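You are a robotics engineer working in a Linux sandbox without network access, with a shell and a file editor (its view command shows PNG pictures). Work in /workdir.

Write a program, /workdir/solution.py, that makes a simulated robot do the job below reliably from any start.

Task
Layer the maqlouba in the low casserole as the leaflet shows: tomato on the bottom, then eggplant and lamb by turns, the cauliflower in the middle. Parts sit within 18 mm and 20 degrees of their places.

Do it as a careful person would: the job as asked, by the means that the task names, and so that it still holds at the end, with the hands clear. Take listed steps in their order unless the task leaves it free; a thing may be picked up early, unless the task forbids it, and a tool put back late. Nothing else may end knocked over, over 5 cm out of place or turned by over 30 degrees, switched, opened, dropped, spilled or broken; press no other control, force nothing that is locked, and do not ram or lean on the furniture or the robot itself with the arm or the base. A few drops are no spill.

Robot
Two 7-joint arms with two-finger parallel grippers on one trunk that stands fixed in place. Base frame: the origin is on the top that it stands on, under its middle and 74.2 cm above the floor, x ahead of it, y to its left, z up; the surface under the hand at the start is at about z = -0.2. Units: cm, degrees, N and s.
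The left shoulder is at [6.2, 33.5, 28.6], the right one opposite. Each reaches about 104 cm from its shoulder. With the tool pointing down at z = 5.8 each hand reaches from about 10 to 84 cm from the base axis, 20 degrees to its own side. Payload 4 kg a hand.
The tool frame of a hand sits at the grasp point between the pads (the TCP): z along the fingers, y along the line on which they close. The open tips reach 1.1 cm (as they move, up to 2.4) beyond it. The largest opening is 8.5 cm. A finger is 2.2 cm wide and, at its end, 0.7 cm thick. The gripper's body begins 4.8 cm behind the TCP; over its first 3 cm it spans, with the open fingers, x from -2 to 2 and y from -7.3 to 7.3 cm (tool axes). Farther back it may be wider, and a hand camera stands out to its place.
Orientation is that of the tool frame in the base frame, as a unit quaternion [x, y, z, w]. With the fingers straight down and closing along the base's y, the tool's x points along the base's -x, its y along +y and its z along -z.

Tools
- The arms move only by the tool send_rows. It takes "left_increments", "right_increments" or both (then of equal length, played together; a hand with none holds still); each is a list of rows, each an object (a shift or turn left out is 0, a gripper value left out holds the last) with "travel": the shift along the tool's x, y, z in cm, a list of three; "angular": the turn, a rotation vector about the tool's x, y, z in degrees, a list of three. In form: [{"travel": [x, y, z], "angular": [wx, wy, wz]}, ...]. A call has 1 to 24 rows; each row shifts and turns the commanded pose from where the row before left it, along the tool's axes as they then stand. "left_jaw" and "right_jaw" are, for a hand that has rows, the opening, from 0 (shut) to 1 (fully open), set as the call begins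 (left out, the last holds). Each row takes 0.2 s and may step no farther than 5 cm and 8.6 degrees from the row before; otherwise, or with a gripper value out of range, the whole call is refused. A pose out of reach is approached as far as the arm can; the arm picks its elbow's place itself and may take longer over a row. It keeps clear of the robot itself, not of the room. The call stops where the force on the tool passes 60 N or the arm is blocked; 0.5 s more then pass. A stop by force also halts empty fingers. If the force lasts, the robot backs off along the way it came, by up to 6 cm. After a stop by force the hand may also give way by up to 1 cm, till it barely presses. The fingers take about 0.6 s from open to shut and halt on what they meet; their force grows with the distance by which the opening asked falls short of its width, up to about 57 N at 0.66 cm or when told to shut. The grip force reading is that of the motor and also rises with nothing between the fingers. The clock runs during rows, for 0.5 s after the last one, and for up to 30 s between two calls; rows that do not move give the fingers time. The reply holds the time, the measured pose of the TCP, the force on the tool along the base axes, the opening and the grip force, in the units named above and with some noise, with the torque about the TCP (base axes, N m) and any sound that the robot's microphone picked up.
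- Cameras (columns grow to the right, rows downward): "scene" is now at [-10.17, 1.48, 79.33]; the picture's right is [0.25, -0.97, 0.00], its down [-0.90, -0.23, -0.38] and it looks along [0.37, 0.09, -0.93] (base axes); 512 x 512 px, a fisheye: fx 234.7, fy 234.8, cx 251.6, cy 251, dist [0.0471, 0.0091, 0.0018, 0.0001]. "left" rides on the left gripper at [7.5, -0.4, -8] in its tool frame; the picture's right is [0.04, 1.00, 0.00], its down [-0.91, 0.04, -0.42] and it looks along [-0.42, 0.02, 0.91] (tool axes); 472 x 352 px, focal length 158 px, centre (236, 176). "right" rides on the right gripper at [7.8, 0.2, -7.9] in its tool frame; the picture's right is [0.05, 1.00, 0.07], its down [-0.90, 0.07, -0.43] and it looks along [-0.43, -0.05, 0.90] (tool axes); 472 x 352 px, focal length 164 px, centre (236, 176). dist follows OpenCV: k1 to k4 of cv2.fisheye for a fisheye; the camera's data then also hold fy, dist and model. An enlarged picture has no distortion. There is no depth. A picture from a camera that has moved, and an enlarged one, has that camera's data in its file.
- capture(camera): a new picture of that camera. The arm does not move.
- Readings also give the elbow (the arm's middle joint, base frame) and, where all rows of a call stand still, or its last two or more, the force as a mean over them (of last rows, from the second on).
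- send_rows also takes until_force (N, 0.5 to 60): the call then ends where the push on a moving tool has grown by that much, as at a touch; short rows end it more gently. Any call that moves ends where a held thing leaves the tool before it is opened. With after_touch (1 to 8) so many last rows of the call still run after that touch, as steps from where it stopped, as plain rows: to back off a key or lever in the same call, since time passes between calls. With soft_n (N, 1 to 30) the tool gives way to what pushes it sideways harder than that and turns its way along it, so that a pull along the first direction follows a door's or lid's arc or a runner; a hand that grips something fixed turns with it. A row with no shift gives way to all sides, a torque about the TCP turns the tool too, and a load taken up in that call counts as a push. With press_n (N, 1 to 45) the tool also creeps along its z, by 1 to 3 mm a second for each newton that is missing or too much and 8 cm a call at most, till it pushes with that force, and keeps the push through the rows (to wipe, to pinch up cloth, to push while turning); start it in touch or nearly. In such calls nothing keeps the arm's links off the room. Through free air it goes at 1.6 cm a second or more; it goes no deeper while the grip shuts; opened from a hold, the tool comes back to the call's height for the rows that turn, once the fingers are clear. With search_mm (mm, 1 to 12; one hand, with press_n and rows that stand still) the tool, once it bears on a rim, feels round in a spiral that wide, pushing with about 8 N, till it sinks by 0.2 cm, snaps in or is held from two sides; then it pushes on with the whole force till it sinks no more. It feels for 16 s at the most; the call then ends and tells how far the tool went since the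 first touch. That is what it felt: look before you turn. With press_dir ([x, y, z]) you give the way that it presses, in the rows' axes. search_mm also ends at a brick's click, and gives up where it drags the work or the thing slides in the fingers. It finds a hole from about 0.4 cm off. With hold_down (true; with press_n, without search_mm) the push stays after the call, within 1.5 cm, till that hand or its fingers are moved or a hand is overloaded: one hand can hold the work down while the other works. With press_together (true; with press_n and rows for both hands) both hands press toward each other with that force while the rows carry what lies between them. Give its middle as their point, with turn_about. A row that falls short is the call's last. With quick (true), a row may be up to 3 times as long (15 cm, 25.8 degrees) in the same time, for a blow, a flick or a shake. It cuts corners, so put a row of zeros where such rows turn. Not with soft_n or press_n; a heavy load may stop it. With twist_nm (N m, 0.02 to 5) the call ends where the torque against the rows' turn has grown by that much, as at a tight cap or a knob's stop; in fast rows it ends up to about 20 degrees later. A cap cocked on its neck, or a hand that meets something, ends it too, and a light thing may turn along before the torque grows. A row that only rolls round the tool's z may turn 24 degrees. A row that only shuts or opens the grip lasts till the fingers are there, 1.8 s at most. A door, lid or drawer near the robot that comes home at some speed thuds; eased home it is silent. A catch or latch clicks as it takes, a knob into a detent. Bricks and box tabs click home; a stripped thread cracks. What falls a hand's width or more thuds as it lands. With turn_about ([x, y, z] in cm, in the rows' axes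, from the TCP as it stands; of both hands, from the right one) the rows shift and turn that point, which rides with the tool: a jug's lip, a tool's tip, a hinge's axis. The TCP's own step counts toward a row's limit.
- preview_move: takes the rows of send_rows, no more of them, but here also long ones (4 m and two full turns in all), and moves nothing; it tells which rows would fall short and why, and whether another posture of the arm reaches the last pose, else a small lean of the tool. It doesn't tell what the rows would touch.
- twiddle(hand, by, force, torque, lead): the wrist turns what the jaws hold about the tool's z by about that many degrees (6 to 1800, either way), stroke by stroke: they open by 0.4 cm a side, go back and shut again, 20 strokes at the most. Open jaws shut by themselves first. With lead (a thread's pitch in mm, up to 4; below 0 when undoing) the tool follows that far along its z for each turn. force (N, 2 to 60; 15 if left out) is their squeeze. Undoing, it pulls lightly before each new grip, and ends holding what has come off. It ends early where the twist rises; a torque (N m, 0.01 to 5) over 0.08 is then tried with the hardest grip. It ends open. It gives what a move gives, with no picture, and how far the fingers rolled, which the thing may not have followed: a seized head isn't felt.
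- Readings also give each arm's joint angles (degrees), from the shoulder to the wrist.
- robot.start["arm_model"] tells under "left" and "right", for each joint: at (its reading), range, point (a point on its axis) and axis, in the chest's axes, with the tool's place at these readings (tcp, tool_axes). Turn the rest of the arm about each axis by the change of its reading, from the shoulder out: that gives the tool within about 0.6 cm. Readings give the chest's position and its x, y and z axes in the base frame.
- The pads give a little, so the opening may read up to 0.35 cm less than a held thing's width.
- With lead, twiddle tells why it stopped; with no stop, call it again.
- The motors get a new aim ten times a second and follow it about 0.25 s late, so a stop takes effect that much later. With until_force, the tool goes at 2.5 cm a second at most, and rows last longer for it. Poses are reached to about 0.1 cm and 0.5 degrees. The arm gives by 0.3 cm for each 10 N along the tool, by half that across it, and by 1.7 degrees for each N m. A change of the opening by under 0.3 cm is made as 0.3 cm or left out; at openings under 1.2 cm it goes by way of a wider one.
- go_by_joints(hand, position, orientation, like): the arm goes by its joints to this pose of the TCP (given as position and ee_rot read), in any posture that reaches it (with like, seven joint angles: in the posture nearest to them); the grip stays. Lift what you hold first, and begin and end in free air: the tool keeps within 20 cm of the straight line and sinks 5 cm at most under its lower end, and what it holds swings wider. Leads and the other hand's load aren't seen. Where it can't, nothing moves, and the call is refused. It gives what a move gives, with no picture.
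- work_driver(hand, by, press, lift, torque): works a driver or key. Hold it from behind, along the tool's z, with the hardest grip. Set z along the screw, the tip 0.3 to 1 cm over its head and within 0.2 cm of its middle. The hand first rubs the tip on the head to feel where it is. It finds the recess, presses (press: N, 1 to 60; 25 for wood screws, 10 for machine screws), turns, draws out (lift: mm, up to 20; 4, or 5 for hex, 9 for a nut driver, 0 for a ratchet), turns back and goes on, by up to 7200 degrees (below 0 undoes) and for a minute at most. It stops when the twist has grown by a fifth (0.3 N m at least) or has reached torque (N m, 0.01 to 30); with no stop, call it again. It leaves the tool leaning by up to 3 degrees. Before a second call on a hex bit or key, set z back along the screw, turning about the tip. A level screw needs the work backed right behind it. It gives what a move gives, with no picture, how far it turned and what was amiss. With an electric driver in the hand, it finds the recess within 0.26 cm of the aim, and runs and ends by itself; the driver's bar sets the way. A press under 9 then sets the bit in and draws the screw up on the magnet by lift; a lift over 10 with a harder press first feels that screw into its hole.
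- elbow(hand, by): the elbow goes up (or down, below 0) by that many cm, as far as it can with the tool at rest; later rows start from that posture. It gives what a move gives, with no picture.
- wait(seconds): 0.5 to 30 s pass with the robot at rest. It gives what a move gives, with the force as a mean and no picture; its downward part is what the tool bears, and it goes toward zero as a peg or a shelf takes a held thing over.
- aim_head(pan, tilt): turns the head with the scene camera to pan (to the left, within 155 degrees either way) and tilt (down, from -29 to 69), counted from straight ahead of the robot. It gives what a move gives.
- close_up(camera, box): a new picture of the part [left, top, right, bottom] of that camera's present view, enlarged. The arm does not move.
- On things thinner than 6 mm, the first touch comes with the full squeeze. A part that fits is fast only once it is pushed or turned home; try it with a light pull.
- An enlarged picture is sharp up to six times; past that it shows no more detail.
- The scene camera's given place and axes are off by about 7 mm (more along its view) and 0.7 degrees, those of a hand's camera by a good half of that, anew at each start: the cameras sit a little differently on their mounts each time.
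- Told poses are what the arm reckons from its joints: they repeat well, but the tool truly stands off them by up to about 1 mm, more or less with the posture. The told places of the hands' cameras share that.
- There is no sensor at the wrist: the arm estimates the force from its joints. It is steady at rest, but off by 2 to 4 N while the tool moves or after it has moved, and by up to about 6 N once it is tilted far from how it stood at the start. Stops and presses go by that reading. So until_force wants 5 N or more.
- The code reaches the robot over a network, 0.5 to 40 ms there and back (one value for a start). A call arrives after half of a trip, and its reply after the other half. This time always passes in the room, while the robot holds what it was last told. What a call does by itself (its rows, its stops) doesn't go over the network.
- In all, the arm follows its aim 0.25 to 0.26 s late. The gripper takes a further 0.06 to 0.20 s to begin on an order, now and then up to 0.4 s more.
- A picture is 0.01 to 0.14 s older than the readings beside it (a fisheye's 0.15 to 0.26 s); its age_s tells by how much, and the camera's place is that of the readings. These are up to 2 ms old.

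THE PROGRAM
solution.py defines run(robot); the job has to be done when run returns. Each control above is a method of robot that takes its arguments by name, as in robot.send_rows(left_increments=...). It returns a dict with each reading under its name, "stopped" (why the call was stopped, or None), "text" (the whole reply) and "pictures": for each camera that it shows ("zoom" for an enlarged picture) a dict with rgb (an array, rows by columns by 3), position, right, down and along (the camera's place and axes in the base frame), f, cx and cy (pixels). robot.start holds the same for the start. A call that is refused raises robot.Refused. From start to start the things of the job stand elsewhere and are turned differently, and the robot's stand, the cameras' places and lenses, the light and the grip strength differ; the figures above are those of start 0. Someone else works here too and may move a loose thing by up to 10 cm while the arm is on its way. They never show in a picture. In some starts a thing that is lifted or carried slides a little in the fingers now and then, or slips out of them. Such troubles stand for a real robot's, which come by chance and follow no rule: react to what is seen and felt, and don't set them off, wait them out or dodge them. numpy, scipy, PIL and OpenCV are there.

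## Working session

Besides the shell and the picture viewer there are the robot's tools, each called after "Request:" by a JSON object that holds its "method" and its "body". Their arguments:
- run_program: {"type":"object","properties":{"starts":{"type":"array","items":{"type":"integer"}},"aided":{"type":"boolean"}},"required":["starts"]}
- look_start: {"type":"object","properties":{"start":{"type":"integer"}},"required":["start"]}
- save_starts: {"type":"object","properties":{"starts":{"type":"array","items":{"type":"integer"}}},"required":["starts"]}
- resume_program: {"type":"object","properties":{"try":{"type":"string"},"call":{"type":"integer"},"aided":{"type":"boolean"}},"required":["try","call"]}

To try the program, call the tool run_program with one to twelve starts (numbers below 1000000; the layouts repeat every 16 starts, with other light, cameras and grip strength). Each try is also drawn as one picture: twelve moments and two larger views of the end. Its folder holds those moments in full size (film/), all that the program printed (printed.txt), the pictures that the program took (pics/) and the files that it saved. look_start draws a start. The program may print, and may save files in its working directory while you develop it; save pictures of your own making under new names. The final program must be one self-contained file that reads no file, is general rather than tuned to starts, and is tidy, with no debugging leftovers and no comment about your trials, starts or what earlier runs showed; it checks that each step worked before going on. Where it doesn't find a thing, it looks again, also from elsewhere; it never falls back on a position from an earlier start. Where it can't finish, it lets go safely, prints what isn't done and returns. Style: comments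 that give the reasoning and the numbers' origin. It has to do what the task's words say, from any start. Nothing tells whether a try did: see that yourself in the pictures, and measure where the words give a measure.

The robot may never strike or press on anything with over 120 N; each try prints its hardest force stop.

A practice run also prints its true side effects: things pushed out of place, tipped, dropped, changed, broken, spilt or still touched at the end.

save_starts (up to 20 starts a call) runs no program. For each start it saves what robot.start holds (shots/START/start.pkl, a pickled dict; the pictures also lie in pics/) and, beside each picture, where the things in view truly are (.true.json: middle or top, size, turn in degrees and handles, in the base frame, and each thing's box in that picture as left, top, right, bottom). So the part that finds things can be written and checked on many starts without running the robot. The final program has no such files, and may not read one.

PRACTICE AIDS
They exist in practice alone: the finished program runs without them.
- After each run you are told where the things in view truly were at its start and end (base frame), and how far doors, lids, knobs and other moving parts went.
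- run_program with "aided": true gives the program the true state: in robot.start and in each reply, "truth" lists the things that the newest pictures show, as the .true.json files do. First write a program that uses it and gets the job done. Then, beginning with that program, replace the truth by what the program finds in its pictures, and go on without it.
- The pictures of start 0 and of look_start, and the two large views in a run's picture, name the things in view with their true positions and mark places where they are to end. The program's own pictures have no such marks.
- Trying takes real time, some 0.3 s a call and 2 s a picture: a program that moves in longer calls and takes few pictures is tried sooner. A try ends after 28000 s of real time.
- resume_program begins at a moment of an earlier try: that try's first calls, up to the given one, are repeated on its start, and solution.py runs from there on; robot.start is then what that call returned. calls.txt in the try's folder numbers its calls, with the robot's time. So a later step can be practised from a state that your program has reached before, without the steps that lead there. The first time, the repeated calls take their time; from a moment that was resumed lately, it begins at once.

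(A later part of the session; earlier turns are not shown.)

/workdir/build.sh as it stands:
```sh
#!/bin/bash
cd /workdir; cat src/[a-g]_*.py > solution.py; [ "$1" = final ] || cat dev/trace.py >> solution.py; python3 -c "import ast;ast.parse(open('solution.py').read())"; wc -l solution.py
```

Request:
{"method": "run_program", "body": {"starts": [148,149,150,151,152,153,154,155,156,157,158,159]}}

```text
start 148: the program ran to its end; ended at 899 s after 544 calls; force stops 0; side effects: none; picture: runs/051_start148/film.png
truly, at the start (base frame, cm): low casserole middle [29.4, -16.6, 3.6], turned -95.0 degrees; tomato slice middle [29.9, 12.6, 1.2], turned -36.0 degrees; tomato slice middle [6.1, -43.8, 0.0], turned -111.0 degrees; tomato slice middle [21.5, -60.0, 0.0], turned 100.0 degrees; tomato slice middle [7.6, -53.4, 0.0], turned -89.0 degrees; tomato slice middle [30.6, -53.7, 1.1], turned -25.0 degrees; tomato slice middle [37.8, -36.0, 1.1], turned 154.0 degrees; tomato slice middle [41.3, -50.5, 0.7], turned -160.0 degrees; eggplant slice middle [11.6, 19.6, 0.1], turned -125.0 degrees; lamb chunk middle [9.8, 8.1, 0.9], turned 133.0 degrees; eggplant slice middle [20.3, -33.9, 1.3], turned 24.0 degrees; lamb chunk middle [23.0, 6.5, 2.2], turned 37.0 degrees; eggplant slice middle [25.5, 24.2, 0.1], turned -164.0 degrees; lamb chunk middle [36.3, 2.8, 2.2], turned -26.0 degrees; cauliflower floret middle [40.2, 18.4, 2.2], turned -153.0 degrees; leaflet middle [56.8, -16.2, 12.6], turned -91.0 degrees
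truly, at the end (base frame, cm): low casserole middle [29.4, -16.5, 3.6], turned -95.0 degrees; tomato slice middle [30.4, -9.4, 0.5], turned -73.0 degrees; tomato slice middle [35.6, -13.5, 0.5], turned -173.0 degrees; tomato slice middle [22.9, -19.4, 0.5], turned 79.0 degrees; tomato slice middle [23.4, -12.8, 0.5], turned -122.0 degrees; tomato slice middle [29.2, -23.5, 0.5], turned -28.0 degrees; tomato slice middle [35.2, -20.8, 0.5], turned 144.0 degrees; tomato slice middle [29.6, -16.6, 0.5], turned -165.0 degrees; eggplant slice middle [25.4, -22.2, 1.9], turned -54.0 degrees; lamb chunk middle [22.7, -16.1, 2.7], turned 85.0 degrees; eggplant slice middle [36.0, -17.1, 1.9], turned -116.0 degrees; lamb chunk middle [32.0, -21.9, 2.7], turned 26.0 degrees; eggplant slice middle [26.5, -10.3, 1.9], turned -169.0 degrees; lamb chunk middle [32.7, -11.7, 2.7], turned -35.0 degrees; cauliflower floret middle [29.4, -16.5, 2.8], turned 173.0 degrees; white cutting board middle [27.8, -43.8, -0.1], turned -99.0 degrees
Trying again: stopped in row 7 (right hand): the held thing left the tool; the commanded pose is now the measured one.
Trying again: the tomato isn't in the fingers.

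start 149: the program ran to its end; ended at 1084 s after 649 calls; force stops 0; side effects: none; picture: runs/051_start149/film.png
truly, at the start (base frame, cm): low casserole middle [34.6, -5.0, 3.8], turned -94.0 degrees; tomato slice middle [26.2, 28.6, 1.4], turned -148.0 degrees; tomato slice middle [20.1, -34.7, 1.4], turned -147.0 degrees; tomato slice middle [11.3, -23.0, 0.2], turned 35.0 degrees; tomato slice middle [27.0, -37.6, 1.4], turned -76.0 degrees; tomato slice middle [45.8, -34.3, 1.0], turned 119.0 degrees; tomato slice middle [27.8, -46.6, 1.4], turned 21.0 degrees; eggplant slice middle [36.6, 26.6, 1.5], turned -72.0 degrees; lamb chunk middle [44.4, 17.9, 2.4], turned 58.0 degrees; eggplant slice middle [34.5, -26.4, 1.6], turned 92.0 degrees; lamb chunk middle [14.5, 6.8, 1.2], turned 15.0 degrees; eggplant slice middle [38.5, 34.3, 0.4], turned 118.0 degrees; lamb chunk middle [51.9, 32.1, 1.4], turned -28.0 degrees; cauliflower floret middle [37.8, 13.4, 2.4], turned -13.0 degrees; leaflet middle [61.3, -8.3, 12.9], turned -96.0 degrees; white cutting board middle [29.8, -33.4, 0.2], turned -97.0 degrees
truly, at the end (base frame, cm): low casserole middle [34.6, -5.0, 3.8], turned -94.0 degrees; tomato slice middle [35.5, 2.1, 0.7], turned 126.0 degrees; tomato slice middle [40.9, -1.7, 0.7], turned 31.0 degrees; tomato slice middle [34.6, -12.1, 0.7], turned 109.0 degrees; tomato slice middle [40.5, -9.2, 0.7], turned 166.0 degrees; tomato slice middle [28.8, -1.4, 0.7], turned -123.0 degrees; tomato slice middle [34.7, -5.0, 0.7], turned 116.0 degrees; tomato slice middle [28.3, -7.8, 0.7], turned 16.0 degrees; eggplant slice middle [31.0, -10.1, 2.1], turned -91.0 degrees; lamb chunk middle [28.6, -4.5, 2.9], turned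 -95.0 degrees; eggplant slice middle [41.1, -5.4, 2.1], turned 133.0 degrees; lamb chunk middle [37.0, -9.9, 2.9], turned 25.0 degrees; eggplant slice middle [31.7, 1.2, 2.1], turned 129.0 degrees; lamb chunk middle [37.8, -0.2, 2.9], turned -35.0 degrees; cauliflower floret middle [34.3, -4.9, 3.0], turned 28.0 degrees; white cutting board middle [29.8, -33.4, 0.2], turned -97.0 degrees
Trying again: stopped in row 7 (right hand): the held thing left the tool; the commanded pose is now the measured one.
Trying again: the tomato isn't in the fingers.
Trying again: the lamb or the casserole keeps moving.

start 150: the program ran to its end; ended at 808 s after 513 calls; force stops 0; side effects: none; picture: runs/051_start150/film.png
truly, at the start (base frame, cm): low casserole middle [32.2, 2.9, 3.4], turned -72.0 degrees; tomato slice middle [30.7, -16.4, 1.1], turned 134.0 degrees; tomato slice middle [14.4, -24.9, -0.1], turned 114.0 degrees; tomato slice middle [31.3, -44.7, -0.1], turned 68.0 degrees; tomato slice middle [57.3, -31.9, -0.1], turned 84.0 degrees; tomato slice middle [36.2, -28.1, 1.1], turned 127.0 degrees; tomato slice middle [41.3, -20.0, 1.1], turned -123.0 degrees; tomato slice middle [44.6, -30.4, 1.1], turned -56.0 degrees; eggplant slice middle [21.5, 30.3, 1.3], turned 97.0 degrees; lamb chunk middle [14.4, 26.6, 0.8], turned 54.0 degrees; eggplant slice middle [26.0, 20.8, 1.3], turned -83.0 degrees; lamb chunk middle [39.1, 40.7, 0.8], turned -59.0 degrees; eggplant slice middle [33.6, 24.7, 1.3], turned 96.0 degrees; lamb chunk middle [43.6, 19.1, 2.1], turned -127.0 degrees; cauliflower floret middle [28.6, 39.6, 0.9], turned -87.0 degrees; leaflet middle [61.4, 1.0, 12.5], turned -82.0 degrees
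truly, at the end (base frame, cm): low casserole middle [32.2, 2.9, 3.4], turned -72.0 degrees; tomato slice middle [25.5, 3.9, 0.4], turned 19.0 degrees; tomato slice middle [30.1, 9.8, 0.4], turned 25.0 degrees; tomato slice middle [39.1, 1.4, 0.4], turned -172.0 degrees; tomato slice middle [34.7, -3.5, 0.4], turned 75.0 degrees; tomato slice middle [36.6, 8.3, 0.4], turned 132.0 degrees; tomato slice middle [32.2, 2.9, 0.4], turned -119.0 degrees; tomato slice middle [27.5, -1.9, 0.4], turned -55.0 degrees; eggplant slice middle [31.1, -3.7, 1.7], turned 161.0 degrees; lamb chunk middle [26.7, 0.9, 2.6], turned 111.0 degrees; eggplant slice middle [27.5, 7.2, 1.7], turned -80.0 degrees; lamb chunk middle [33.6, 8.4, 2.6], turned -13.0 degrees; eggplant slice middle [38.5, 4.8, 1.7], turned 69.0 degrees; lamb chunk middle [36.6, -0.9, 2.6], turned -131.0 degrees; cauliflower floret middle [32.3, 2.6, 2.6], turned -100.0 degrees; small serving board middle [33.8, 26.7, -0.1], turned -89.0 degrees
Trying again: stopped in row 1 (right hand): the held thing left the tool; the commanded pose is now the measured one.

start 151: the program ran to its end; ended at 882 s after 539 calls; force stops 0; side effects: none; picture: runs/051_start151/film.png
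truly, at the start (base frame, cm): low casserole middle [30.4, -10.1, 3.5], turned -75.0 degrees; tomato slice middle [18.6, -32.1, 0.6], turned -91.0 degrees; tomato slice middle [15.7, 19.4, 1.1], turned -133.0 degrees; tomato slice middle [4.4, -48.7, -0.2], turned -44.0 degrees; tomato slice middle [26.3, -41.1, 1.0], turned 100.0 degrees; tomato slice middle [28.5, -60.8, -0.2], turned -93.0 degrees; tomato slice middle [54.1, -41.8, -0.2], turned -116.0 degrees; tomato slice middle [42.4, -50.4, 1.0], turned -23.0 degrees; eggplant slice middle [7.0, 21.5, -0.1], turned -42.0 degrees; lamb chunk middle [41.6, 22.6, 0.8], turned 101.0 degrees; eggplant slice middle [43.7, -39.0, 1.2], turned 180.0 degrees; lamb chunk middle [15.3, 9.3, 2.1], turned -49.0 degrees; eggplant slice middle [38.9, 10.6, 1.2], turned -19.0 degrees; lamb chunk middle [28.3, 23.5, 2.1], turned -41.0 degrees; cauliflower floret middle [8.8, 6.6, 0.8], turned 52.0 degrees; leaflet middle [58.2, -8.6, 12.4], turned -83.0 degrees
truly, at the end (base frame, cm): low casserole middle [30.4, -10.1, 3.5], turned -75.0 degrees; tomato slice middle [35.2, -4.9, 0.3], turned -5.0 degrees; tomato slice middle [25.0, -15.0, 0.3], turned -45.0 degrees; tomato slice middle [37.3, -12.2, 0.3], turned -121.0 degrees; tomato slice middle [23.5, -8.6, 0.3], turned 103.0 degrees; tomato slice middle [32.6, -17.0, 0.3], turned -90.0 degrees; tomato slice middle [28.8, -3.1, 0.3], turned -105.0 degrees; tomato slice middle [30.3, -10.3, 0.3], turned -23.0 degrees; eggplant slice middle [28.3, -16.7, 1.7], turned 62.0 degrees; lamb chunk middle [24.4, -11.8, 2.6], turned 107.0 degrees; eggplant slice middle [36.8, -8.4, 1.7], turned -180.0 degrees; lamb chunk middle [34.6, -14.6, 2.6], turned 43.0 degrees;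 eggplant slice middle [25.8, -5.4, 1.7], turned -20.0 degrees; lamb chunk middle [31.8, -4.4, 2.6], turned -17.0 degrees; cauliflower floret middle [30.3, -10.7, 2.6], turned 71.0 degrees; white cutting board middle [33.4, -39.1, -0.2], turned -87.0 degrees
Trying again: the tomato isn't where it was.
Trying again: no grasp of the cauliflower has room.

start 152: the program ran to its end; ended at 1781 s after 1087 calls; force stops 0; side effects: none; picture: runs/051_start152/film.png
truly, at the start (base frame, cm): low casserole middle [36.0, -3.7, 3.7], turned -96.0 degrees; tomato slice middle [39.1, -31.8, 1.3], turned 78.0 degrees; tomato slice middle [13.8, -18.5, 0.1], turned 143.0 degrees; tomato slice middle [50.7, -32.4, 1.3], turned -14.0 degrees; tomato slice middle [37.8, -53.6, 0.1], turned -25.0 degrees; tomato slice middle [43.7, -38.8, 1.3], turned 69.0 degrees; tomato slice middle [16.8, -40.8, 0.1], turned 122.0 degrees; tomato slice middle [48.6, -45.2, 1.3], turned -141.0 degrees; eggplant slice middle [43.1, 23.9, 1.5], turned -40.0 degrees; lamb chunk middle [16.8, 22.8, 1.1], turned 0.0 degrees; eggplant slice middle [15.4, 15.0, 0.3], turned 74.0 degrees; lamb chunk middle [29.7, 33.2, 1.1], turned -158.0 degrees; eggplant slice middle [40.0, 33.6, 0.3], turned 123.0 degrees; lamb chunk middle [50.7, 21.6, 1.1], turned 36.0 degrees; cauliflower floret middle [24.0, 15.1, 2.4], turned 49.0 degrees; white cutting board middle [42.3, -34.8, 0.1], turned -83.0 degrees
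truly, at the end (base frame, cm): low casserole middle [36.0, -3.7, 3.7], turned -96.0 degrees; tomato slice middle [30.3, -0.1, 0.6], turned 90.0 degrees; tomato slice middle [29.7, -6.2, 0.6], turned 121.0 degrees; tomato slice middle [42.3, -0.5, 0.6], turned -17.0 degrees; tomato slice middle [35.7, -10.6, 0.6], turned -59.0 degrees; tomato slice middle [36.0, -3.7, 0.6], turned 78.0 degrees; tomato slice middle [36.8, 3.2, 0.6], turned 85.0 degrees; tomato slice middle [41.6, -8.1, 0.6], turned -149.0 degrees; eggplant slice middle [33.2, 2.5, 2.0], turned -46.0 degrees; lamb chunk middle [38.4, -9.0, 2.8], turned -151.0 degrees; eggplant slice middle [42.2, -4.1, 2.0], turned 98.0 degrees; lamb chunk middle [39.5, 1.3, 2.8], turned 145.0 degrees; eggplant slice middle [31.3, -9.0, 2.0], turned 64.0 degrees; lamb chunk middle [30.2, -3.2, 2.8], turned 84.0 degrees; cauliflower floret middle [36.2, -3.7, 2.9], turned 44.0 degrees; small serving board middle [33.2, 19.0, 0.1], turned -83.0 degrees
Trying again: stopped in row 1 (right hand): the held thing left the tool; the commanded pose is now the measured one.
Trying again: the lamb isn't where it was.
Trying again: the lamb isn't in the fingers.
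Trying again: the lamb isn't in the fingers.
Trying again: stopped in row 3 (left hand): the held thing left the tool; the commanded pose is now the measured one.
Trying again: the lamb isn't in the fingers.
Trying again: stopped in row 3 (left hand): the held thing left the tool; the commanded pose is now the measured one.
Trying again: the lamb isn't in the fingers.
Trying again: stopped in row 4 (left hand): the held thing left the tool; the commanded pose is now the measured one.
Trying again: the lamb isn't in the fingers.
Trying again: the lamb isn't in the fingers.
Trying again: the lamb isn't in the fingers.
Trying again: stopped in row 3 (left hand): the held thing left the tool; the commanded pose is now the measured one.
Trying again: the lamb isn't in the fingers.
Trying again: the lamb isn't in the fingers.
Trying again: the lamb isn't in the fingers.
Trying again: no more lamb was in sight.
Trying again: the lamb isn't in the fingers.

start 153: the program ran to its end; ended at 849 s after 497 calls; force stops 0; side effects: none; picture: runs/051_start153/film.png
truly, at the start (base frame, cm): low casserole middle [29.0, -21.2, 3.4], turned -89.0 degrees; tomato slice middle [0.5, -43.2, -0.2], turned -73.0 degrees; tomato slice middle [16.5, -39.7, 0.9], turned -123.0 degrees; tomato slice middle [37.2, -53.1, 0.9], turned 133.0 degrees; tomato slice middle [30.8, -47.1, 0.9], turned 114.0 degrees; tomato slice middle [34.0, -62.5, 0.9], turned 29.0 degrees; tomato slice middle [39.8, -39.6, 0.9], turned 147.0 degrees; tomato slice middle [45.0, -54.9, 0.9], turned -91.0 degrees; eggplant slice middle [9.5, 8.1, 0.5], turned -111.0 degrees; lamb chunk middle [29.9, 17.1, 0.8], turned -95.0 degrees; eggplant slice middle [11.6, -2.0, 0.8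], turned -57.0 degrees; lamb chunk middle [14.7, 17.4, 0.8], turned 92.0 degrees; eggplant slice middle [37.1, 15.0, 0.7], turned -63.0 degrees; lamb chunk middle [27.2, -0.1, 1.9], turned -168.0 degrees; cauliflower floret middle [8.3, -10.9, 0.8], turned 117.0 degrees; white cutting board middle [30.8, -49.9, -0.3], turned -86.0 degrees
truly, at the end (base frame, cm): low casserole middle [29.0, -21.2, 3.4], turned -89.0 degrees; tomato slice middle [22.7, -18.1, 0.3], turned 21.0 degrees; tomato slice middle [22.8, -24.6, 0.3], turned -95.0 degrees; tomato slice middle [35.1, -24.9, 0.3], turned 87.0 degrees; tomato slice middle [29.2, -14.2, 0.3], turned 141.0 degrees; tomato slice middle [29.5, -28.2, 0.3], turned 3.0 degrees; tomato slice middle [34.9, -17.3, 0.3], turned 151.0 degrees; tomato slice middle [29.1, -21.3, 0.3], turned -74.0 degrees; eggplant slice middle [25.5, -15.5, 1.7], turned -155.0 degrees; lamb chunk middle [32.1, -26.1, 2.5], turned -147.0 degrees; eggplant slice middle [25.8, -26.9, 1.7], turned -10.0 degrees; lamb chunk middle [23.2, -21.3, 2.5], turned -89.0 degrees; eggplant slice middle [35.5, -21.1, 1.7], turned -47.0 degrees; lamb chunk middle [31.9, -16.2, 2.5], turned 152.0 degrees; cauliflower floret middle [29.6, -20.8, 2.6], turned 138.0 degrees; white cutting board middle [30.8, -49.9, -0.3], turned -86.0 degrees

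start 154: the program ran to its end; ended at 886 s after 539 calls; force stops 0; side effects: none; picture: runs/051_start154/film.png
truly, at the start (base frame, cm): low casserole middle [44.8, -22.8, 3.6], turned -58.0 degrees; tomato slice middle [35.9, -46.1, 0.4], turned -22.0 degrees; tomato slice middle [42.1, -57.1, 0.4], turned 78.0 degrees; tomato slice middle [58.7, -69.0, 0.4], turned -9.0 degrees; tomato slice middle [79.3, -52.2, 1.2], turned 77.0 degrees; tomato slice middle [61.5, -40.8, 1.6], turned -126.0 degrees; tomato slice middle [20.3, -2.5, 1.6], turned -149.0 degrees; tomato slice middle [77.0, -39.4, 1.6], turned 172.0 degrees; eggplant slice middle [8.6, -12.9, 0.5], turned -122.0 degrees; lamb chunk middle [23.0, -19.5, 2.5], turned 41.0 degrees; eggplant slice middle [70.1, -30.8, 1.7], turned -80.0 degrees; lamb chunk middle [26.8, -12.7, 2.5], turned 38.0 degrees; eggplant slice middle [35.3, 11.0, 0.5], turned 162.0 degrees; lamb chunk middle [16.2, 3.2, 1.2], turned -175.0 degrees; cauliflower floret middle [35.9, 0.6, 2.6], turned -97.0 degrees; leaflet middle [62.4, 0.5, 13.1], turned -45.0 degrees
truly, at the end (base frame, cm): low casserole middle [44.9, -22.9, 3.6], turned -58.0 degrees; tomato slice middle [48.4, -28.0, 0.8], turned -33.0 degrees; tomato slice middle [44.9, -23.0, 0.8], turned 79.0 degrees; tomato slice middle [41.8, -28.4, 0.8], turned -24.0 degrees; tomato slice middle [47.7, -16.9, 0.8], turned -159.0 degrees; tomato slice middle [41.7, -17.3, 0.8], turned -127.0 degrees; tomato slice middle [38.6, -23.4, 0.8], turned 157.0 degrees; tomato slice middle [51.1, -23.1, 0.8], turned -157.0 degrees; eggplant slice middle [39.4, -20.1, 2.1], turned -134.0 degrees; lamb chunk middle [49.4, -25.5, 2.8],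 turned -121.0 degrees; eggplant slice middle [49.7, -19.9, 2.1], turned 12.0 degrees; lamb chunk middle [44.7, -17.7, 2.8], turned 0.0 degrees; eggplant slice middle [45.0, -28.8, 2.1], turned 134.0 degrees; lamb chunk middle [40.2, -25.9, 2.8], turned -57.0 degrees; cauliflower floret middle [44.7, -23.1, 2.9], turned -20.0 degrees; small serving board middle [26.3, -6.1, 0.4], turned -47.0 degrees
Trying again: the tomato isn't where it was.
Trying again: the cauliflower has slid in the fingers.

start 155: the program ran to its end; ended at 827 s after 517 calls; force stops 0; side effects: none; picture: runs/051_start155/film.png
truly, at the start (base frame, cm): low casserole middle [38.2, -28.3, 3.4], turned -88.0 degrees; tomato slice middle [9.2, -43.5, 0.0], turned 136.0 degrees; tomato slice middle [48.8, -46.8, 1.2], turned -94.0 degrees; tomato slice middle [29.3, -78.6, 0.0], turned 45.0 degrees; tomato slice middle [13.7, -55.7, 0.0], turned 78.0 degrees; tomato slice middle [45.9, -69.2, 1.2], turned 74.0 degrees; tomato slice middle [41.5, -56.3, 1.2], turned -99.0 degrees; tomato slice middle [30.3, -57.6, 1.2], turned 163.0 degrees; eggplant slice middle [31.4, 10.1, 0.2], turned -148.0 degrees; lamb chunk middle [26.8, -2.1, 2.1], turned 34.0 degrees; eggplant slice middle [51.7, 0.4, 0.2], turned -82.0 degrees; lamb chunk middle [17.5, -11.0, 0.9], turned 162.0 degrees; eggplant slice middle [47.5, -10.9, 1.4], turned -64.0 degrees; lamb chunk middle [20.1, 2.0, 0.9], turned 2.0 degrees; cauliflower floret middle [43.0, 10.8, 1.0], turned 160.0 degrees; leaflet middle [65.3, -26.6, 12.7], turned -86.0 degrees
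truly, at the end (base frame, cm): low casserole middle [38.2, -28.3, 3.4], turned -88.0 degrees; tomato slice middle [43.8, -31.6, 0.5], turned -45.0 degrees; tomato slice middle [38.7, -35.0, 0.5], turned -91.0 degrees; tomato slice middle [32.6, -31.7, 0.5], turned 0.0 degrees; tomato slice middle [38.1, -22.0, 0.5], turned 33.0 degrees; tomato slice middle [32.4, -25.7, 0.5], turned -26.0 degrees; tomato slice middle [38.1, -28.2, 0.5], turned -111.0 degrees; tomato slice middle [43.5, -24.7, 0.5], turned -147.0 degrees; eggplant slice middle [34.9, -23.3, 1.8], turned -100.0 degrees; lamb chunk middle [32.7, -28.6, 2.5], turned -88.0 degrees; eggplant slice middle [44.3, -28.0, 1.8], turned -79.0 degrees; lamb chunk middle [40.7, -23.4, 2.5], turned 154.0 degrees; eggplant slice middle [35.4, -33.8, 1.8], turned -72.0 degrees; lamb chunk middle [41.0, -32.9, 2.5], turned 32.0 degrees; cauliflower floret middle [38.2, -28.3, 2.6], turned -168.0 degrees; white cutting board middle [40.7, -57.1, 0.0], turned -89.0 degrees
Trying again: the eggplant isn't where it was.

start 156: the program ran to its end; ended at 903 s after 581 calls; force stops 0; side effects: none; picture: runs/051_start156/film.png
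truly, at the start (base frame, cm): low casserole middle [31.9, 0.2, 3.9], turned -81.0 degrees; tomato slice middle [56.8, -27.5, 0.4], turned 54.0 degrees; tomato slice middle [31.7, -47.3, 0.4], turned 164.0 degrees; tomato slice middle [23.2, -37.1, 1.6], turned -104.0 degrees; tomato slice middle [28.2, 17.1, 1.6], turned -148.0 degrees; tomato slice middle [43.0, -41.4, 1.6], turned -85.0 degrees; tomato slice middle [40.3, -25.1, 1.6], turned -72.0 degrees; tomato slice middle [21.6, -29.1, 1.3], turned 15.0 degrees; eggplant slice middle [55.2, 29.6, 0.5], turned -168.0 degrees; lamb chunk middle [24.6, 37.1, 1.3], turned 1.0 degrees; eggplant slice middle [35.0, 26.3, 1.8], turned 150.0 degrees; lamb chunk middle [13.1, 14.5, 1.3], turned -159.0 degrees; eggplant slice middle [33.7, -19.3, 1.8], turned 103.0 degrees; lamb chunk middle [26.3, 29.7, 2.6], turned 142.0 degrees; cauliflower floret middle [15.3, 32.8, 1.4], turned -118.0 degrees; leaflet middle [60.2, 2.8, 13.0], turned -83.0 degrees
truly, at the end (base frame, cm): low casserole middle [31.9, 0.2, 3.9], turned -81.0 degrees; tomato slice middle [25.4, 2.5, 0.9], turned 96.0 degrees; tomato slice middle [26.4, -3.8, 0.9], turned 155.0 degrees; tomato slice middle [38.3, -2.5, 0.9], turned -8.0 degrees; tomato slice middle [31.2, 7.1, 0.9], turned -156.0 degrees; tomato slice middle [33.3, -6.4, 0.9], turned -59.0 degrees; tomato slice middle [32.0, 0.3, 0.9], turned -78.0 degrees; tomato slice middle [37.0, 4.5, 0.9], turned -168.0 degrees; eggplant slice middle [29.5, -6.1, 2.2], turned 171.0 degrees; lamb chunk middle [35.4, -4.6, 3.1], turned -144.0 degrees; eggplant slice middle [38.0, 1.1, 2.2], turned -143.0 degrees; lamb chunk middle [34.0, 5.6, 3.1], turned 159.0 degrees; eggplant slice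 middle [27.9, 5.3, 2.2], turned 127.0 degrees; lamb chunk middle [25.9, -0.8, 3.1], turned 100.0 degrees; cauliflower floret middle [32.2, 1.1, 3.1], turned -49.0 degrees; white cutting board middle [35.3, -29.1, 0.4], turned -93.0 degrees
Trying again: the lamb has slid in the fingers.

start 157: the program ran to its end; ended at 915 s after 562 calls; force stops 0; side effects: none; picture: runs/051_start157/film.png
truly, at the start (base frame, cm): low casserole middle [32.3, -15.1, 3.1], turned -79.0 degrees; tomato slice middle [23.1, -41.7, 1.0], turned -76.0 degrees; tomato slice middle [17.5, -59.4, 0.9], turned 20.0 degrees; tomato slice middle [32.1, -42.2, 1.0], turned 34.0 degrees; tomato slice middle [10.1, -23.1, -0.3], turned 2.0 degrees; tomato slice middle [40.9, -39.9, 1.0], turned -85.0 degrees; tomato slice middle [33.2, -52.6, 1.0], turned 8.0 degrees; eggplant slice middle [16.3, 11.9, -0.1], turned 157.0 degrees; lamb chunk middle [35.9, 1.7, 1.9], turned 107.0 degrees; eggplant slice middle [27.3, 15.3, 1.1], turned -37.0 degrees; lamb chunk middle [26.6, 4.6, 1.9], turned -15.0 degrees; eggplant slice middle [38.7, 22.6, -0.1], turned -83.0 degrees; lamb chunk middle [11.3, -5.6, 0.7], turned 88.0 degrees; cauliflower floret middle [48.4, 14.0, 1.1], turned -127.0 degrees; leaflet middle [60.2, -15.4, 12.4], turned -92.0 degrees; white cutting board middle [32.6, -48.6, -0.2], turned -92.0 degrees
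truly, at the end (base frame, cm): low casserole middle [32.4, -15.3, 3.1], turned -79.0 degrees; tomato slice middle [31.4, -8.6, 0.2], turned -127.0 degrees; tomato slice middle [38.5, -17.9, 0.2], turned 178.0 degrees; tomato slice middle [25.9, -13.3, 0.2], turned -29.0 degrees; tomato slice middle [27.3, -19.5, 0.2], turned 41.0 degrees; tomato slice middle [37.2, -10.6, 0.2], turned 142.0 degrees; tomato slice middle [32.6, -15.1, 0.2], turned -90.0 degrees; tomato slice middle [34.0, -21.7, 0.2], turned 67.0 degrees; eggplant slice middle [38.3, -14.0, 1.5], turned 169.0 degrees; lamb chunk middle [26.9, -16.1, 2.3], turned 100.0 degrees; eggplant slice middle [30.5, -21.0, 1.5], turned -56.0 degrees; lamb chunk middle [34.1, -9.9, 2.3], turned -21.0 degrees; eggplant slice middle [28.1, -10.5, 1.5], turned -56.0 degrees; lamb chunk middle [36.2, -19.4, 2.3], turned 42.0 degrees; cauliflower floret middle [32.3, -15.3, 2.4], turned -105.0 degrees; white cutting board middle [32.6, -48.6, -0.2], turned -92.0 degrees
Trying again: the tomato has slid in the fingers.

start 158: the program ran to its end; ended at 911 s after 567 calls; force stops 0; side effects: none; picture: runs/051_start158/film.png
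truly, at the start (base frame, cm): low casserole middle [37.5, 8.4, 4.1], turned -93.0 degrees; tomato slice middle [39.6, 38.3, 1.6], turned 45.0 degrees; tomato slice middle [14.6, -12.8, 0.4], turned 79.0 degrees; tomato slice middle [16.4, -36.7, 0.4], turned -120.0 degrees; tomato slice middle [28.0, -14.6, 1.6], turned -81.0 degrees; tomato slice middle [32.2, -32.1, 1.6], turned 161.0 degrees; tomato slice middle [44.8, -14.0, 1.6], turned -72.0 degrees; tomato slice middle [48.8, -27.3, 1.6], turned 91.0 degrees; eggplant slice middle [49.7, 45.4, 0.6], turned 81.0 degrees; lamb chunk middle [19.7, 39.9, 1.4], turned -118.0 degrees; eggplant slice middle [18.4, 32.0, 0.6], turned -15.0 degrees; lamb chunk middle [56.3, 38.9, 1.4], turned -85.0 degrees; eggplant slice middle [39.3, -24.7, 1.7], turned 104.0 degrees; lamb chunk middle [37.3, 44.8, 1.4], turned 179.0 degrees; cauliflower floret middle [27.1, 46.3, 1.5], turned -3.0 degrees; leaflet middle [64.7, 7.4, 13.0], turned -93.0 degrees
truly, at the end (base frame, cm): low casserole middle [37.5, 8.4, 4.1], turned -93.0 degrees; tomato slice middle [38.2, 15.6, 0.9], turned 40.0 degrees; tomato slice middle [43.9, 12.1, 0.9], turned 3.0 degrees; tomato slice middle [43.3, 4.7, 0.9], turned 9.0 degrees; tomato slice middle [37.4, 1.4, 0.9], turned -36.0 degrees; tomato slice middle [31.3, 12.1, 0.9], turned 26.0 degrees; tomato slice middle [37.5, 8.3, 0.9], turned -60.0 degrees; tomato slice middle [31.1, 5.5, 0.9], turned 86.0 degrees; eggplant slice middle [34.5, 14.8, 2.4], turned 78.0 degrees; lamb chunk middle [40.3, 3.3, 3.2], turned -153.0 degrees; eggplant slice middle [44.5, 8.4, 2.4], turned -167.0 degrees; lamb chunk middle [40.8, 13.7, 3.2], turned -35.0 degrees; eggplant slice middle [33.8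, 2.7, 2.4], turned -154.0 degrees; lamb chunk middle [31.0, 8.9, 3.2], turned -95.0 degrees; cauliflower floret middle [37.6, 8.4, 3.3], turned -35.0 degrees; white cutting board middle [35.7, -21.1, 0.4], turned -97.0 degrees
Trying again: stopped in row 3 (left hand): the held thing left the tool; the commanded pose is now the measured one.
Trying again: stopped in row 8 (left hand): the held thing left the tool; the commanded pose is now the measured one.
Trying again: the tomato isn't in the fingers.

start 159: the program ran to its end; ended at 848 s after 515 calls; force stops 0; side effects: none; picture: runs/051_start159/film.png
truly, at the start (base frame, cm): low casserole middle [32.9, 0.8, 3.9], turned -80.0 degrees; tomato slice middle [25.5, -28.1, 1.6], turned -148.0 degrees; tomato slice middle [16.4, -33.8, 0.4], turned -95.0 degrees; tomato slice middle [29.0, 32.9, 1.6], turned -58.0 degrees; tomato slice middle [6.4, -14.4, 0.4], turned 129.0 degrees; tomato slice middle [36.4, -47.0, 0.4], turned -93.0 degrees; tomato slice middle [22.4, 29.9, 1.6], turned 57.0 degrees; tomato slice middle [45.2, -34.5, 1.6], turned 9.0 degrees; eggplant slice middle [35.9, -22.8, 1.7], turned -104.0 degrees; lamb chunk middle [30.7, 21.7, 2.6], turned 4.0 degrees; eggplant slice middle [39.1, 21.0, 1.7], turned 55.0 degrees; lamb chunk middle [46.9, 20.2, 2.6], turned -152.0 degrees; eggplant slice middle [45.6, -25.1, 1.7], turned -124.0 degrees; lamb chunk middle [15.9, 18.4, 1.3], turned 70.0 degrees; cauliflower floret middle [51.2, 33.1, 1.4], turned -71.0 degrees; leaflet middle [63.1, 1.6, 13.0], turned -88.0 degrees
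truly, at the end (base frame, cm): low casserole middle [32.9, 0.8, 3.9], turned -80.0 degrees; tomato slice middle [27.5, -3.4, 0.9], turned -140.0 degrees; tomato slice middle [39.2, -1.9, 0.9], turned 78.0 degrees; tomato slice middle [32.0, 7.5, 0.9], turned -63.0 degrees; tomato slice middle [26.3, 2.9, 0.9], turned 97.0 degrees; tomato slice middle [32.8, 0.9, 0.9], turned -98.0 degrees; tomato slice middle [38.0, 5.3, 0.9], turned -50.0 degrees; tomato slice middle [34.5, -6.0, 0.9], turned 5.0 degrees; eggplant slice middle [30.7, -5.2, 2.3], turned -78.0 degrees; lamb chunk middle [36.6, -3.7, 3.1], turned 39.0 degrees; eggplant slice middle [28.8, 5.6, 2.3], turned 49.0 degrees; lamb chunk middle [34.8, 6.0, 3.1], turned 160.0 degrees; eggplant slice middle [39.2, 1.9, 2.3], turned -100.0 degrees; lamb chunk middle [27.0, -0.3, 3.1], turned 99.0 degrees; cauliflower floret middle [33.0, 0.6, 3.1], turned -16.0 degrees; white cutting board middle [35.7, -27.0, 0.4], turned -86.0 degrees
Trying again: the tomato isn't where it was.
Trying again: stopped in row 1 (right hand): the held thing left the tool; the commanded pose is now the measured one.
```

View /workdir/runs/051_start152/film.png

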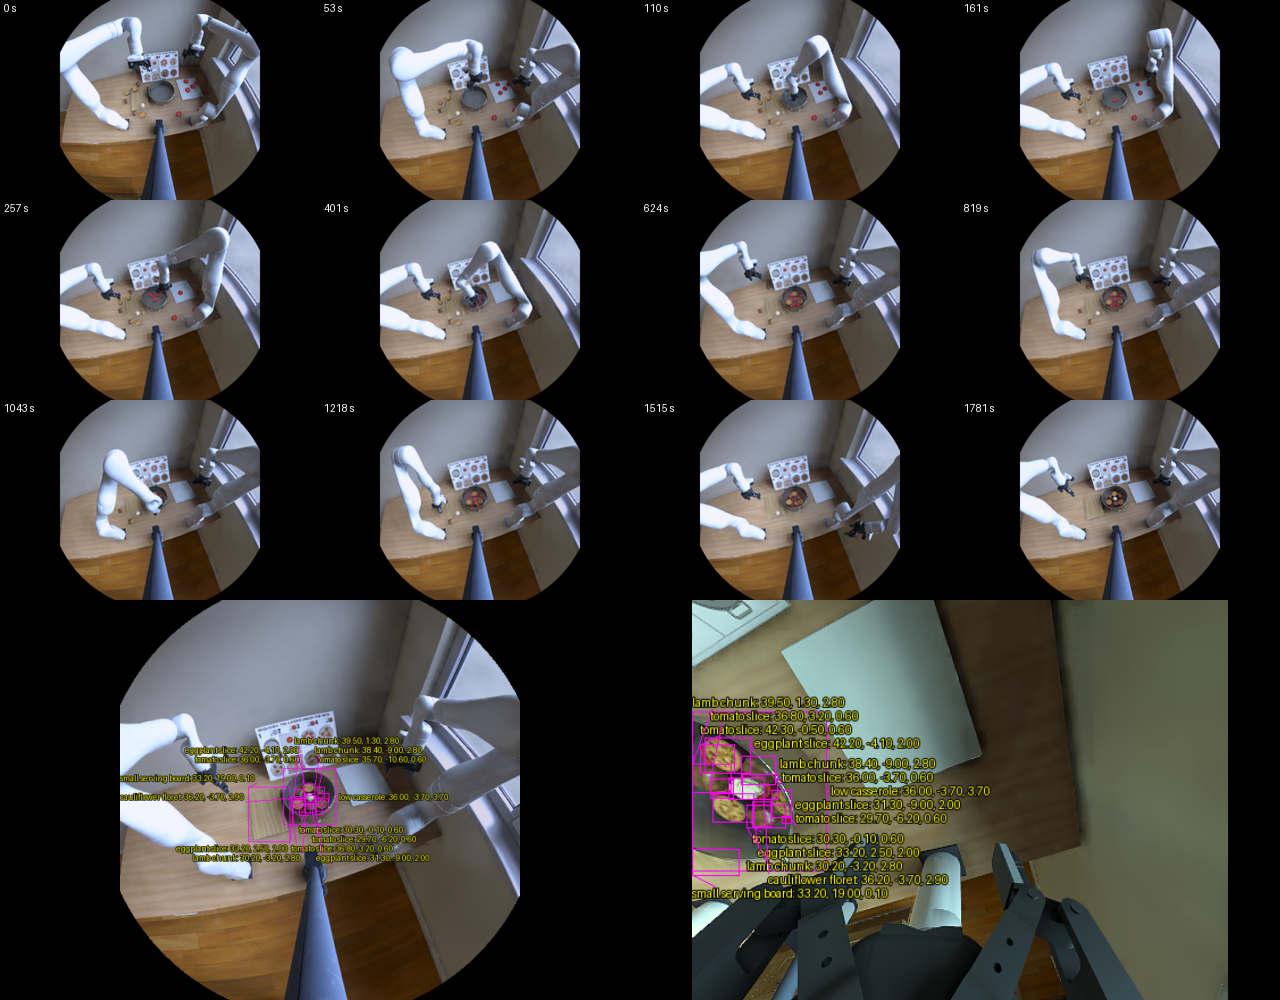

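```bash
cd /workdir && ls runs/051_start152 runs/051_start152/film; ls runs/051_start152/pics | wc -l; sed -n '400,470p' runs/051_start152/calls.txt | cut -c1-200; cat dev/mont.py
```

```text
runs/051_start152:
calls.txt
film
film.png
pics
printed.txt
solution.py

runs/051_start152/film:
00_0s.png
01_53s.png
02_110s.png
03_161s.png
04_257s.png
05_401s.png
06_624s.png
07_819s.png
08_1043s.png
09_1218s.png
10_1515s.png
11_1781s.png
502
400 627.1 s send_rows
401 627.1 s close_up
402 629.7 s send_rows
403 629.7 s close_up
404 639.5 s send_rows
405 641.2 s send_rows
406 642.2 s elbow
407 643.3 s send_rows
408 643.3 s close_up
409 647.9 s send_rows
410 649.0 s send_rows
411 649.9 s send_rows
412 650.8 s send_rows
413 651.8 s wait
414 652.7 s send_rows
415 653.6 s send_rows
416 654.6 s wait
417 655.5 s send_rows
418 656.4 s send_rows
419 657.4 s wait
420 658.4 s send_rows
421 659.3 s send_rows
422 660.3 s wait
423 661.2 s send_rows
424 662.1 s send_rows
425 663.1 s wait
426 664.4 s send_rows
427 665.7 s send_rows
428 665.7 s close_up
429 667.1 s wait
430 668.1 s wait
431 669.2 s wait
432 670.2 s wait
433 671.2 s wait
434 672.3 s send_rows
435 675.7 s send_rows
436 675.7 s close_up
437 678.4 s send_rows
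438 678.5 s close_up
439 686.4 s send_rows
440 686.4 s close_up
441 690.1 s send_rows
442 690.1 s close_up
443 700.0 s send_rows
444 702.1 s send_rows
445 703.3 s send_rows
446 703.3 s close_up
447 707.8 s send_rows
448 708.7 s send_rows
449 709.8 s send_rows
450 710.8 s send_rows
451 711.8 s wait
452 713.1 s send_rows
453 714.0 s send_rows
454 715.0 s wait
455 715.9 s send_rows
456 716.8 s send_rows
457 717.8 s wait
458 718.7 s send_rows
459 719.6 s send_rows
460 720.6 s wait
461 721.5 s send_rows
462 722.5 s send_rows
463 723.5 s wait
464 724.4 s send_rows
465 725.3 s send_rows
466 726.3 s wait
467 727.2 s send_rows
468 728.1 s send_rows
469 729.1 s wait
470 730.4 s send_rows
import sys,glob
from PIL import Image, ImageDraw
run=sys.argv[1]; cols=int(sys.argv[2]); sc=float(sys.argv[3]); ns=sys.argv[4:]
ims=[]
for n in ns:
    f=glob.glob(f'runs/{run}/pics/{int(n):03d}_*.png')[0]
    i=Image.open(f).convert('RGB'); i=i.resize((int(472*sc),int(352*sc)),Image.LANCZOS)
    ImageDraw.Draw(i).text((3,3),f.split('/')[-1][:-4],fill=(0,255,0)); ims.append(i)
w,h=ims[0].size
o=Image.new('RGB',(w*cols,h*((len(ims)+cols-1)//cols)))
for k,i in enumerate(ims): o.paste(i,(k%cols*w,k//cols*h))
o.save('/tmp/a.png')
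```

```bash
cd /workdir && ./build.sh
```

```text
2143 solution.py
```

Request:
{"method": "run_program", "body": {"starts": [152,149,154,156], "aided": true}}

```text
start 152: the program ran to its end; ended at 1081 s after 719 calls; force stops 0; side effects: none; picture: runs/052_start152/film.png
truly, at the start (base frame, cm): low casserole middle [36.0, -3.7, 3.7], turned -96.0 degrees; tomato slice middle [39.1, -31.8, 1.3], turned 78.0 degrees; tomato slice middle [13.8, -18.5, 0.1], turned 143.0 degrees; tomato slice middle [50.7, -32.4, 1.3], turned -14.0 degrees; tomato slice middle [37.8, -53.6, 0.1], turned -25.0 degrees; tomato slice middle [43.7, -38.8, 1.3], turned 69.0 degrees; tomato slice middle [16.8, -40.8, 0.1], turned 122.0 degrees; tomato slice middle [48.6, -45.2, 1.3], turned -141.0 degrees; eggplant slice middle [43.1, 23.9, 1.5], turned -40.0 degrees; lamb chunk middle [16.8, 22.8, 1.1], turned 0.0 degrees; eggplant slice middle [15.4, 15.0, 0.3], turned 74.0 degrees; lamb chunk middle [29.7, 33.2, 1.1], turned -158.0 degrees; eggplant slice middle [40.0, 33.6, 0.3], turned 123.0 degrees; lamb chunk middle [50.7, 21.6, 1.1], turned 36.0 degrees; cauliflower floret middle [24.0, 15.1, 2.4], turned 49.0 degrees; white cutting board middle [42.3, -34.8, 0.1], turned -83.0 degrees
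truly, at the end (base frame, cm): low casserole middle [36.0, -3.7, 3.7], turned -96.0 degrees; tomato slice middle [30.2, 0.1, 0.6], turned 90.0 degrees; tomato slice middle [29.5, -6.3, 0.6], turned 121.0 degrees; tomato slice middle [42.2, -0.6, 0.6], turned -17.0 degrees; tomato slice middle [35.6, -10.7, 0.6], turned -59.0 degrees; tomato slice middle [36.0, -3.7, 0.6], turned 65.0 degrees; tomato slice middle [36.9, 3.2, 0.6], turned 85.0 degrees; tomato slice middle [41.3, -7.9, 0.6], turned -166.0 degrees; eggplant slice middle [33.2, 2.4, 2.0], turned -90.0 degrees; lamb chunk middle [39.6, 1.2, 2.8], turned -39.0 degrees; eggplant slice middle [31.9, -9.1, 2.0], turned 158.0 degrees; lamb chunk middle [30.0, -3.1, 2.8], turned 82.0 degrees; eggplant slice middle [42.2, -4.2, 2.0], turned 162.0 degrees; lamb chunk middle [38.2, -9.0, 2.8], turned 24.0 degrees; cauliflower floret middle [35.9, -3.7, 2.9], turned 59.0 degrees; small serving board middle [33.2, 19.0, 0.1], turned -83.0 degrees

start 149: the program ran to its end; ended at 1011 s after 633 calls; force stops 0; side effects: none; picture: runs/052_start149/film.png
truly, at the start (base frame, cm): low casserole middle [34.6, -5.0, 3.8], turned -94.0 degrees; tomato slice middle [26.2, 28.6, 1.4], turned -148.0 degrees; tomato slice middle [20.1, -34.7, 1.4], turned -147.0 degrees; tomato slice middle [11.3, -23.0, 0.2], turned 35.0 degrees; tomato slice middle [27.0, -37.6, 1.4], turned -76.0 degrees; tomato slice middle [45.8, -34.3, 1.0], turned 119.0 degrees; tomato slice middle [27.8, -46.6, 1.4], turned 21.0 degrees; eggplant slice middle [36.6, 26.6, 1.5], turned -72.0 degrees; lamb chunk middle [44.4, 17.9, 2.4], turned 58.0 degrees; eggplant slice middle [34.5, -26.4, 1.6], turned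 92.0 degrees; lamb chunk middle [14.5, 6.8, 1.2], turned 15.0 degrees; eggplant slice middle [38.5, 34.3, 0.4], turned 118.0 degrees; lamb chunk middle [51.9, 32.1, 1.4], turned -28.0 degrees; cauliflower floret middle [37.8, 13.4, 2.4], turned -13.0 degrees; leaflet middle [61.3, -8.3, 12.9], turned -96.0 degrees; white cutting board middle [29.8, -33.4, 0.2], turned -97.0 degrees
truly, at the end (base frame, cm): low casserole middle [34.6, -5.0, 3.8], turned -94.0 degrees; tomato slice middle [28.7, -1.2, 0.7], turned 165.0 degrees; tomato slice middle [40.3, -9.0, 0.7], turned 11.0 degrees; tomato slice middle [40.4, -1.9, 0.7], turned 14.0 degrees; tomato slice middle [35.3, 2.2, 0.7], turned 8.0 degrees; tomato slice middle [34.5, -11.9, 0.7], turned 11.0 degrees; tomato slice middle [34.7, -4.9, 0.7], turned 118.0 degrees; tomato slice middle [28.2, -7.8, 0.7], turned 15.0 degrees; eggplant slice middle [40.9, -5.4, 2.1], turned -1.0 degrees; lamb chunk middle [37.4, -10.4, 2.9], turned 26.0 degrees; eggplant slice middle [31.0, -10.3, 2.1], turned 88.0 degrees; lamb chunk middle [38.0, -0.2, 2.9], turned 145.0 degrees; eggplant slice middle [31.8, 1.2, 2.1], turned 129.0 degrees; lamb chunk middle [28.0, -4.5, 2.9], turned 86.0 degrees; cauliflower floret middle [34.4, -5.2, 3.0], turned 149.0 degrees; white cutting board middle [29.8, -33.4, 0.2], turned -97.0 degrees

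start 154: the program ran to its end; ended at 874 s after 544 calls; force stops 0; side effects: none; picture: runs/052_start154/film.png
truly, at the start (base frame, cm): low casserole middle [44.8, -22.8, 3.6], turned -58.0 degrees; tomato slice middle [35.9, -46.1, 0.4], turned -22.0 degrees; tomato slice middle [42.1, -57.1, 0.4], turned 78.0 degrees; tomato slice middle [58.7, -69.0, 0.4], turned -9.0 degrees; tomato slice middle [79.3, -52.2, 1.2], turned 77.0 degrees; tomato slice middle [61.5, -40.8, 1.6], turned -126.0 degrees; tomato slice middle [20.3, -2.5, 1.6], turned -149.0 degrees; tomato slice middle [77.0, -39.4, 1.6], turned 172.0 degrees; eggplant slice middle [8.6, -12.9, 0.5], turned -122.0 degrees; lamb chunk middle [23.0, -19.5, 2.5], turned 41.0 degrees; eggplant slice middle [70.1, -30.8, 1.7], turned -80.0 degrees; lamb chunk middle [26.8, -12.7, 2.5], turned 38.0 degrees; eggplant slice middle [35.3, 11.0, 0.5], turned 162.0 degrees; lamb chunk middle [16.2, 3.2, 1.2], turned -175.0 degrees; cauliflower floret middle [35.9, 0.6, 2.6], turned -97.0 degrees; leaflet middle [62.4, 0.5, 13.1], turned -45.0 degrees
truly, at the end (base frame, cm): low casserole middle [44.9, -22.9, 3.6], turned -58.0 degrees; tomato slice middle [51.1, -23.1, 0.8], turned -38.0 degrees; tomato slice middle [41.6, -28.4, 0.8], turned 78.0 degrees; tomato slice middle [48.5, -28.1, 0.8], turned 10.0 degrees; tomato slice middle [37.7, -23.1, 0.8], turned -67.0 degrees; tomato slice middle [41.8, -17.4, 0.8], turned -124.0 degrees; tomato slice middle [44.9, -22.9, 0.8], turned -162.0 degrees; tomato slice middle [47.7, -17.0, 0.8], turned -123.0 degrees; eggplant slice middle [44.7, -28.3, 2.1], turned -14.0 degrees; lamb chunk middle [49.1, -24.7, 2.8], turned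 60.0 degrees; eggplant slice middle [49.9, -19.7, 2.1], turned -92.0 degrees; lamb chunk middle [40.1, -25.9, 2.8], turned 123.0 degrees; eggplant slice middle [39.8, -20.3, 2.1], turned 132.0 degrees; lamb chunk middle [44.7, -17.5, 2.8], turned -178.0 degrees; cauliflower floret middle [43.1, -23.6, 2.9], turned -106.0 degrees; small serving board middle [26.3, -6.0, 0.4], turned -47.0 degrees

start 156: the program ran to its end; ended at 1048 s after 643 calls; force stops 0; side effects: none; picture: runs/052_start156/film.png
truly, at the start (base frame, cm): low casserole middle [31.9, 0.2, 3.9], turned -81.0 degrees; tomato slice middle [56.8, -27.5, 0.4], turned 54.0 degrees; tomato slice middle [31.7, -47.3, 0.4], turned 164.0 degrees; tomato slice middle [23.2, -37.1, 1.6], turned -104.0 degrees; tomato slice middle [28.2, 17.1, 1.6], turned -148.0 degrees; tomato slice middle [43.0, -41.4, 1.6], turned -85.0 degrees; tomato slice middle [40.3, -25.1, 1.6], turned -72.0 degrees; tomato slice middle [21.6, -29.1, 1.3], turned 15.0 degrees; eggplant slice middle [55.2, 29.6, 0.5], turned -168.0 degrees; lamb chunk middle [24.6, 37.1, 1.3], turned 1.0 degrees; eggplant slice middle [35.0, 26.3, 1.8], turned 150.0 degrees; lamb chunk middle [13.1, 14.5, 1.3], turned -159.0 degrees; eggplant slice middle [33.7, -19.3, 1.8], turned 103.0 degrees; lamb chunk middle [26.3, 29.7, 2.6], turned 142.0 degrees; cauliflower floret middle [15.3, 32.8, 1.4], turned -118.0 degrees; leaflet middle [60.2, 2.8, 13.0], turned -83.0 degrees
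truly, at the end (base frame, cm): low casserole middle [31.9, 0.2, 3.9], turned -81.0 degrees; tomato slice middle [25.5, 2.5, 0.9], turned 80.0 degrees; tomato slice middle [26.5, -3.9, 0.9], turned 142.0 degrees; tomato slice middle [38.5, -2.6, 0.9], turned -7.0 degrees; tomato slice middle [31.2, 7.2, 0.9], turned -171.0 degrees; tomato slice middle [33.3, -6.4, 0.9], turned -59.0 degrees; tomato slice middle [31.9, 0.4, 0.9], turned -78.0 degrees; tomato slice middle [37.5, 4.7, 0.9], turned 173.0 degrees; eggplant slice middle [38.4, 1.2, 2.2], turned -114.0 degrees; lamb chunk middle [35.0, -4.3, 3.1], turned -139.0 degrees; eggplant slice middle [27.7, 5.2, 2.2], turned 174.0 degrees; lamb chunk middle [25.5, -0.7, 3.1], turned -83.0 degrees; eggplant slice middle [29.8, -5.8, 2.2], turned 82.0 degrees; lamb chunk middle [33.8, 5.7, 3.1], turned 158.0 degrees; cauliflower floret middle [31.7, -0.4, 3.1], turned 160.0 degrees; white cutting board middle [35.3, -29.1, 0.4], turned -93.0 degrees
```

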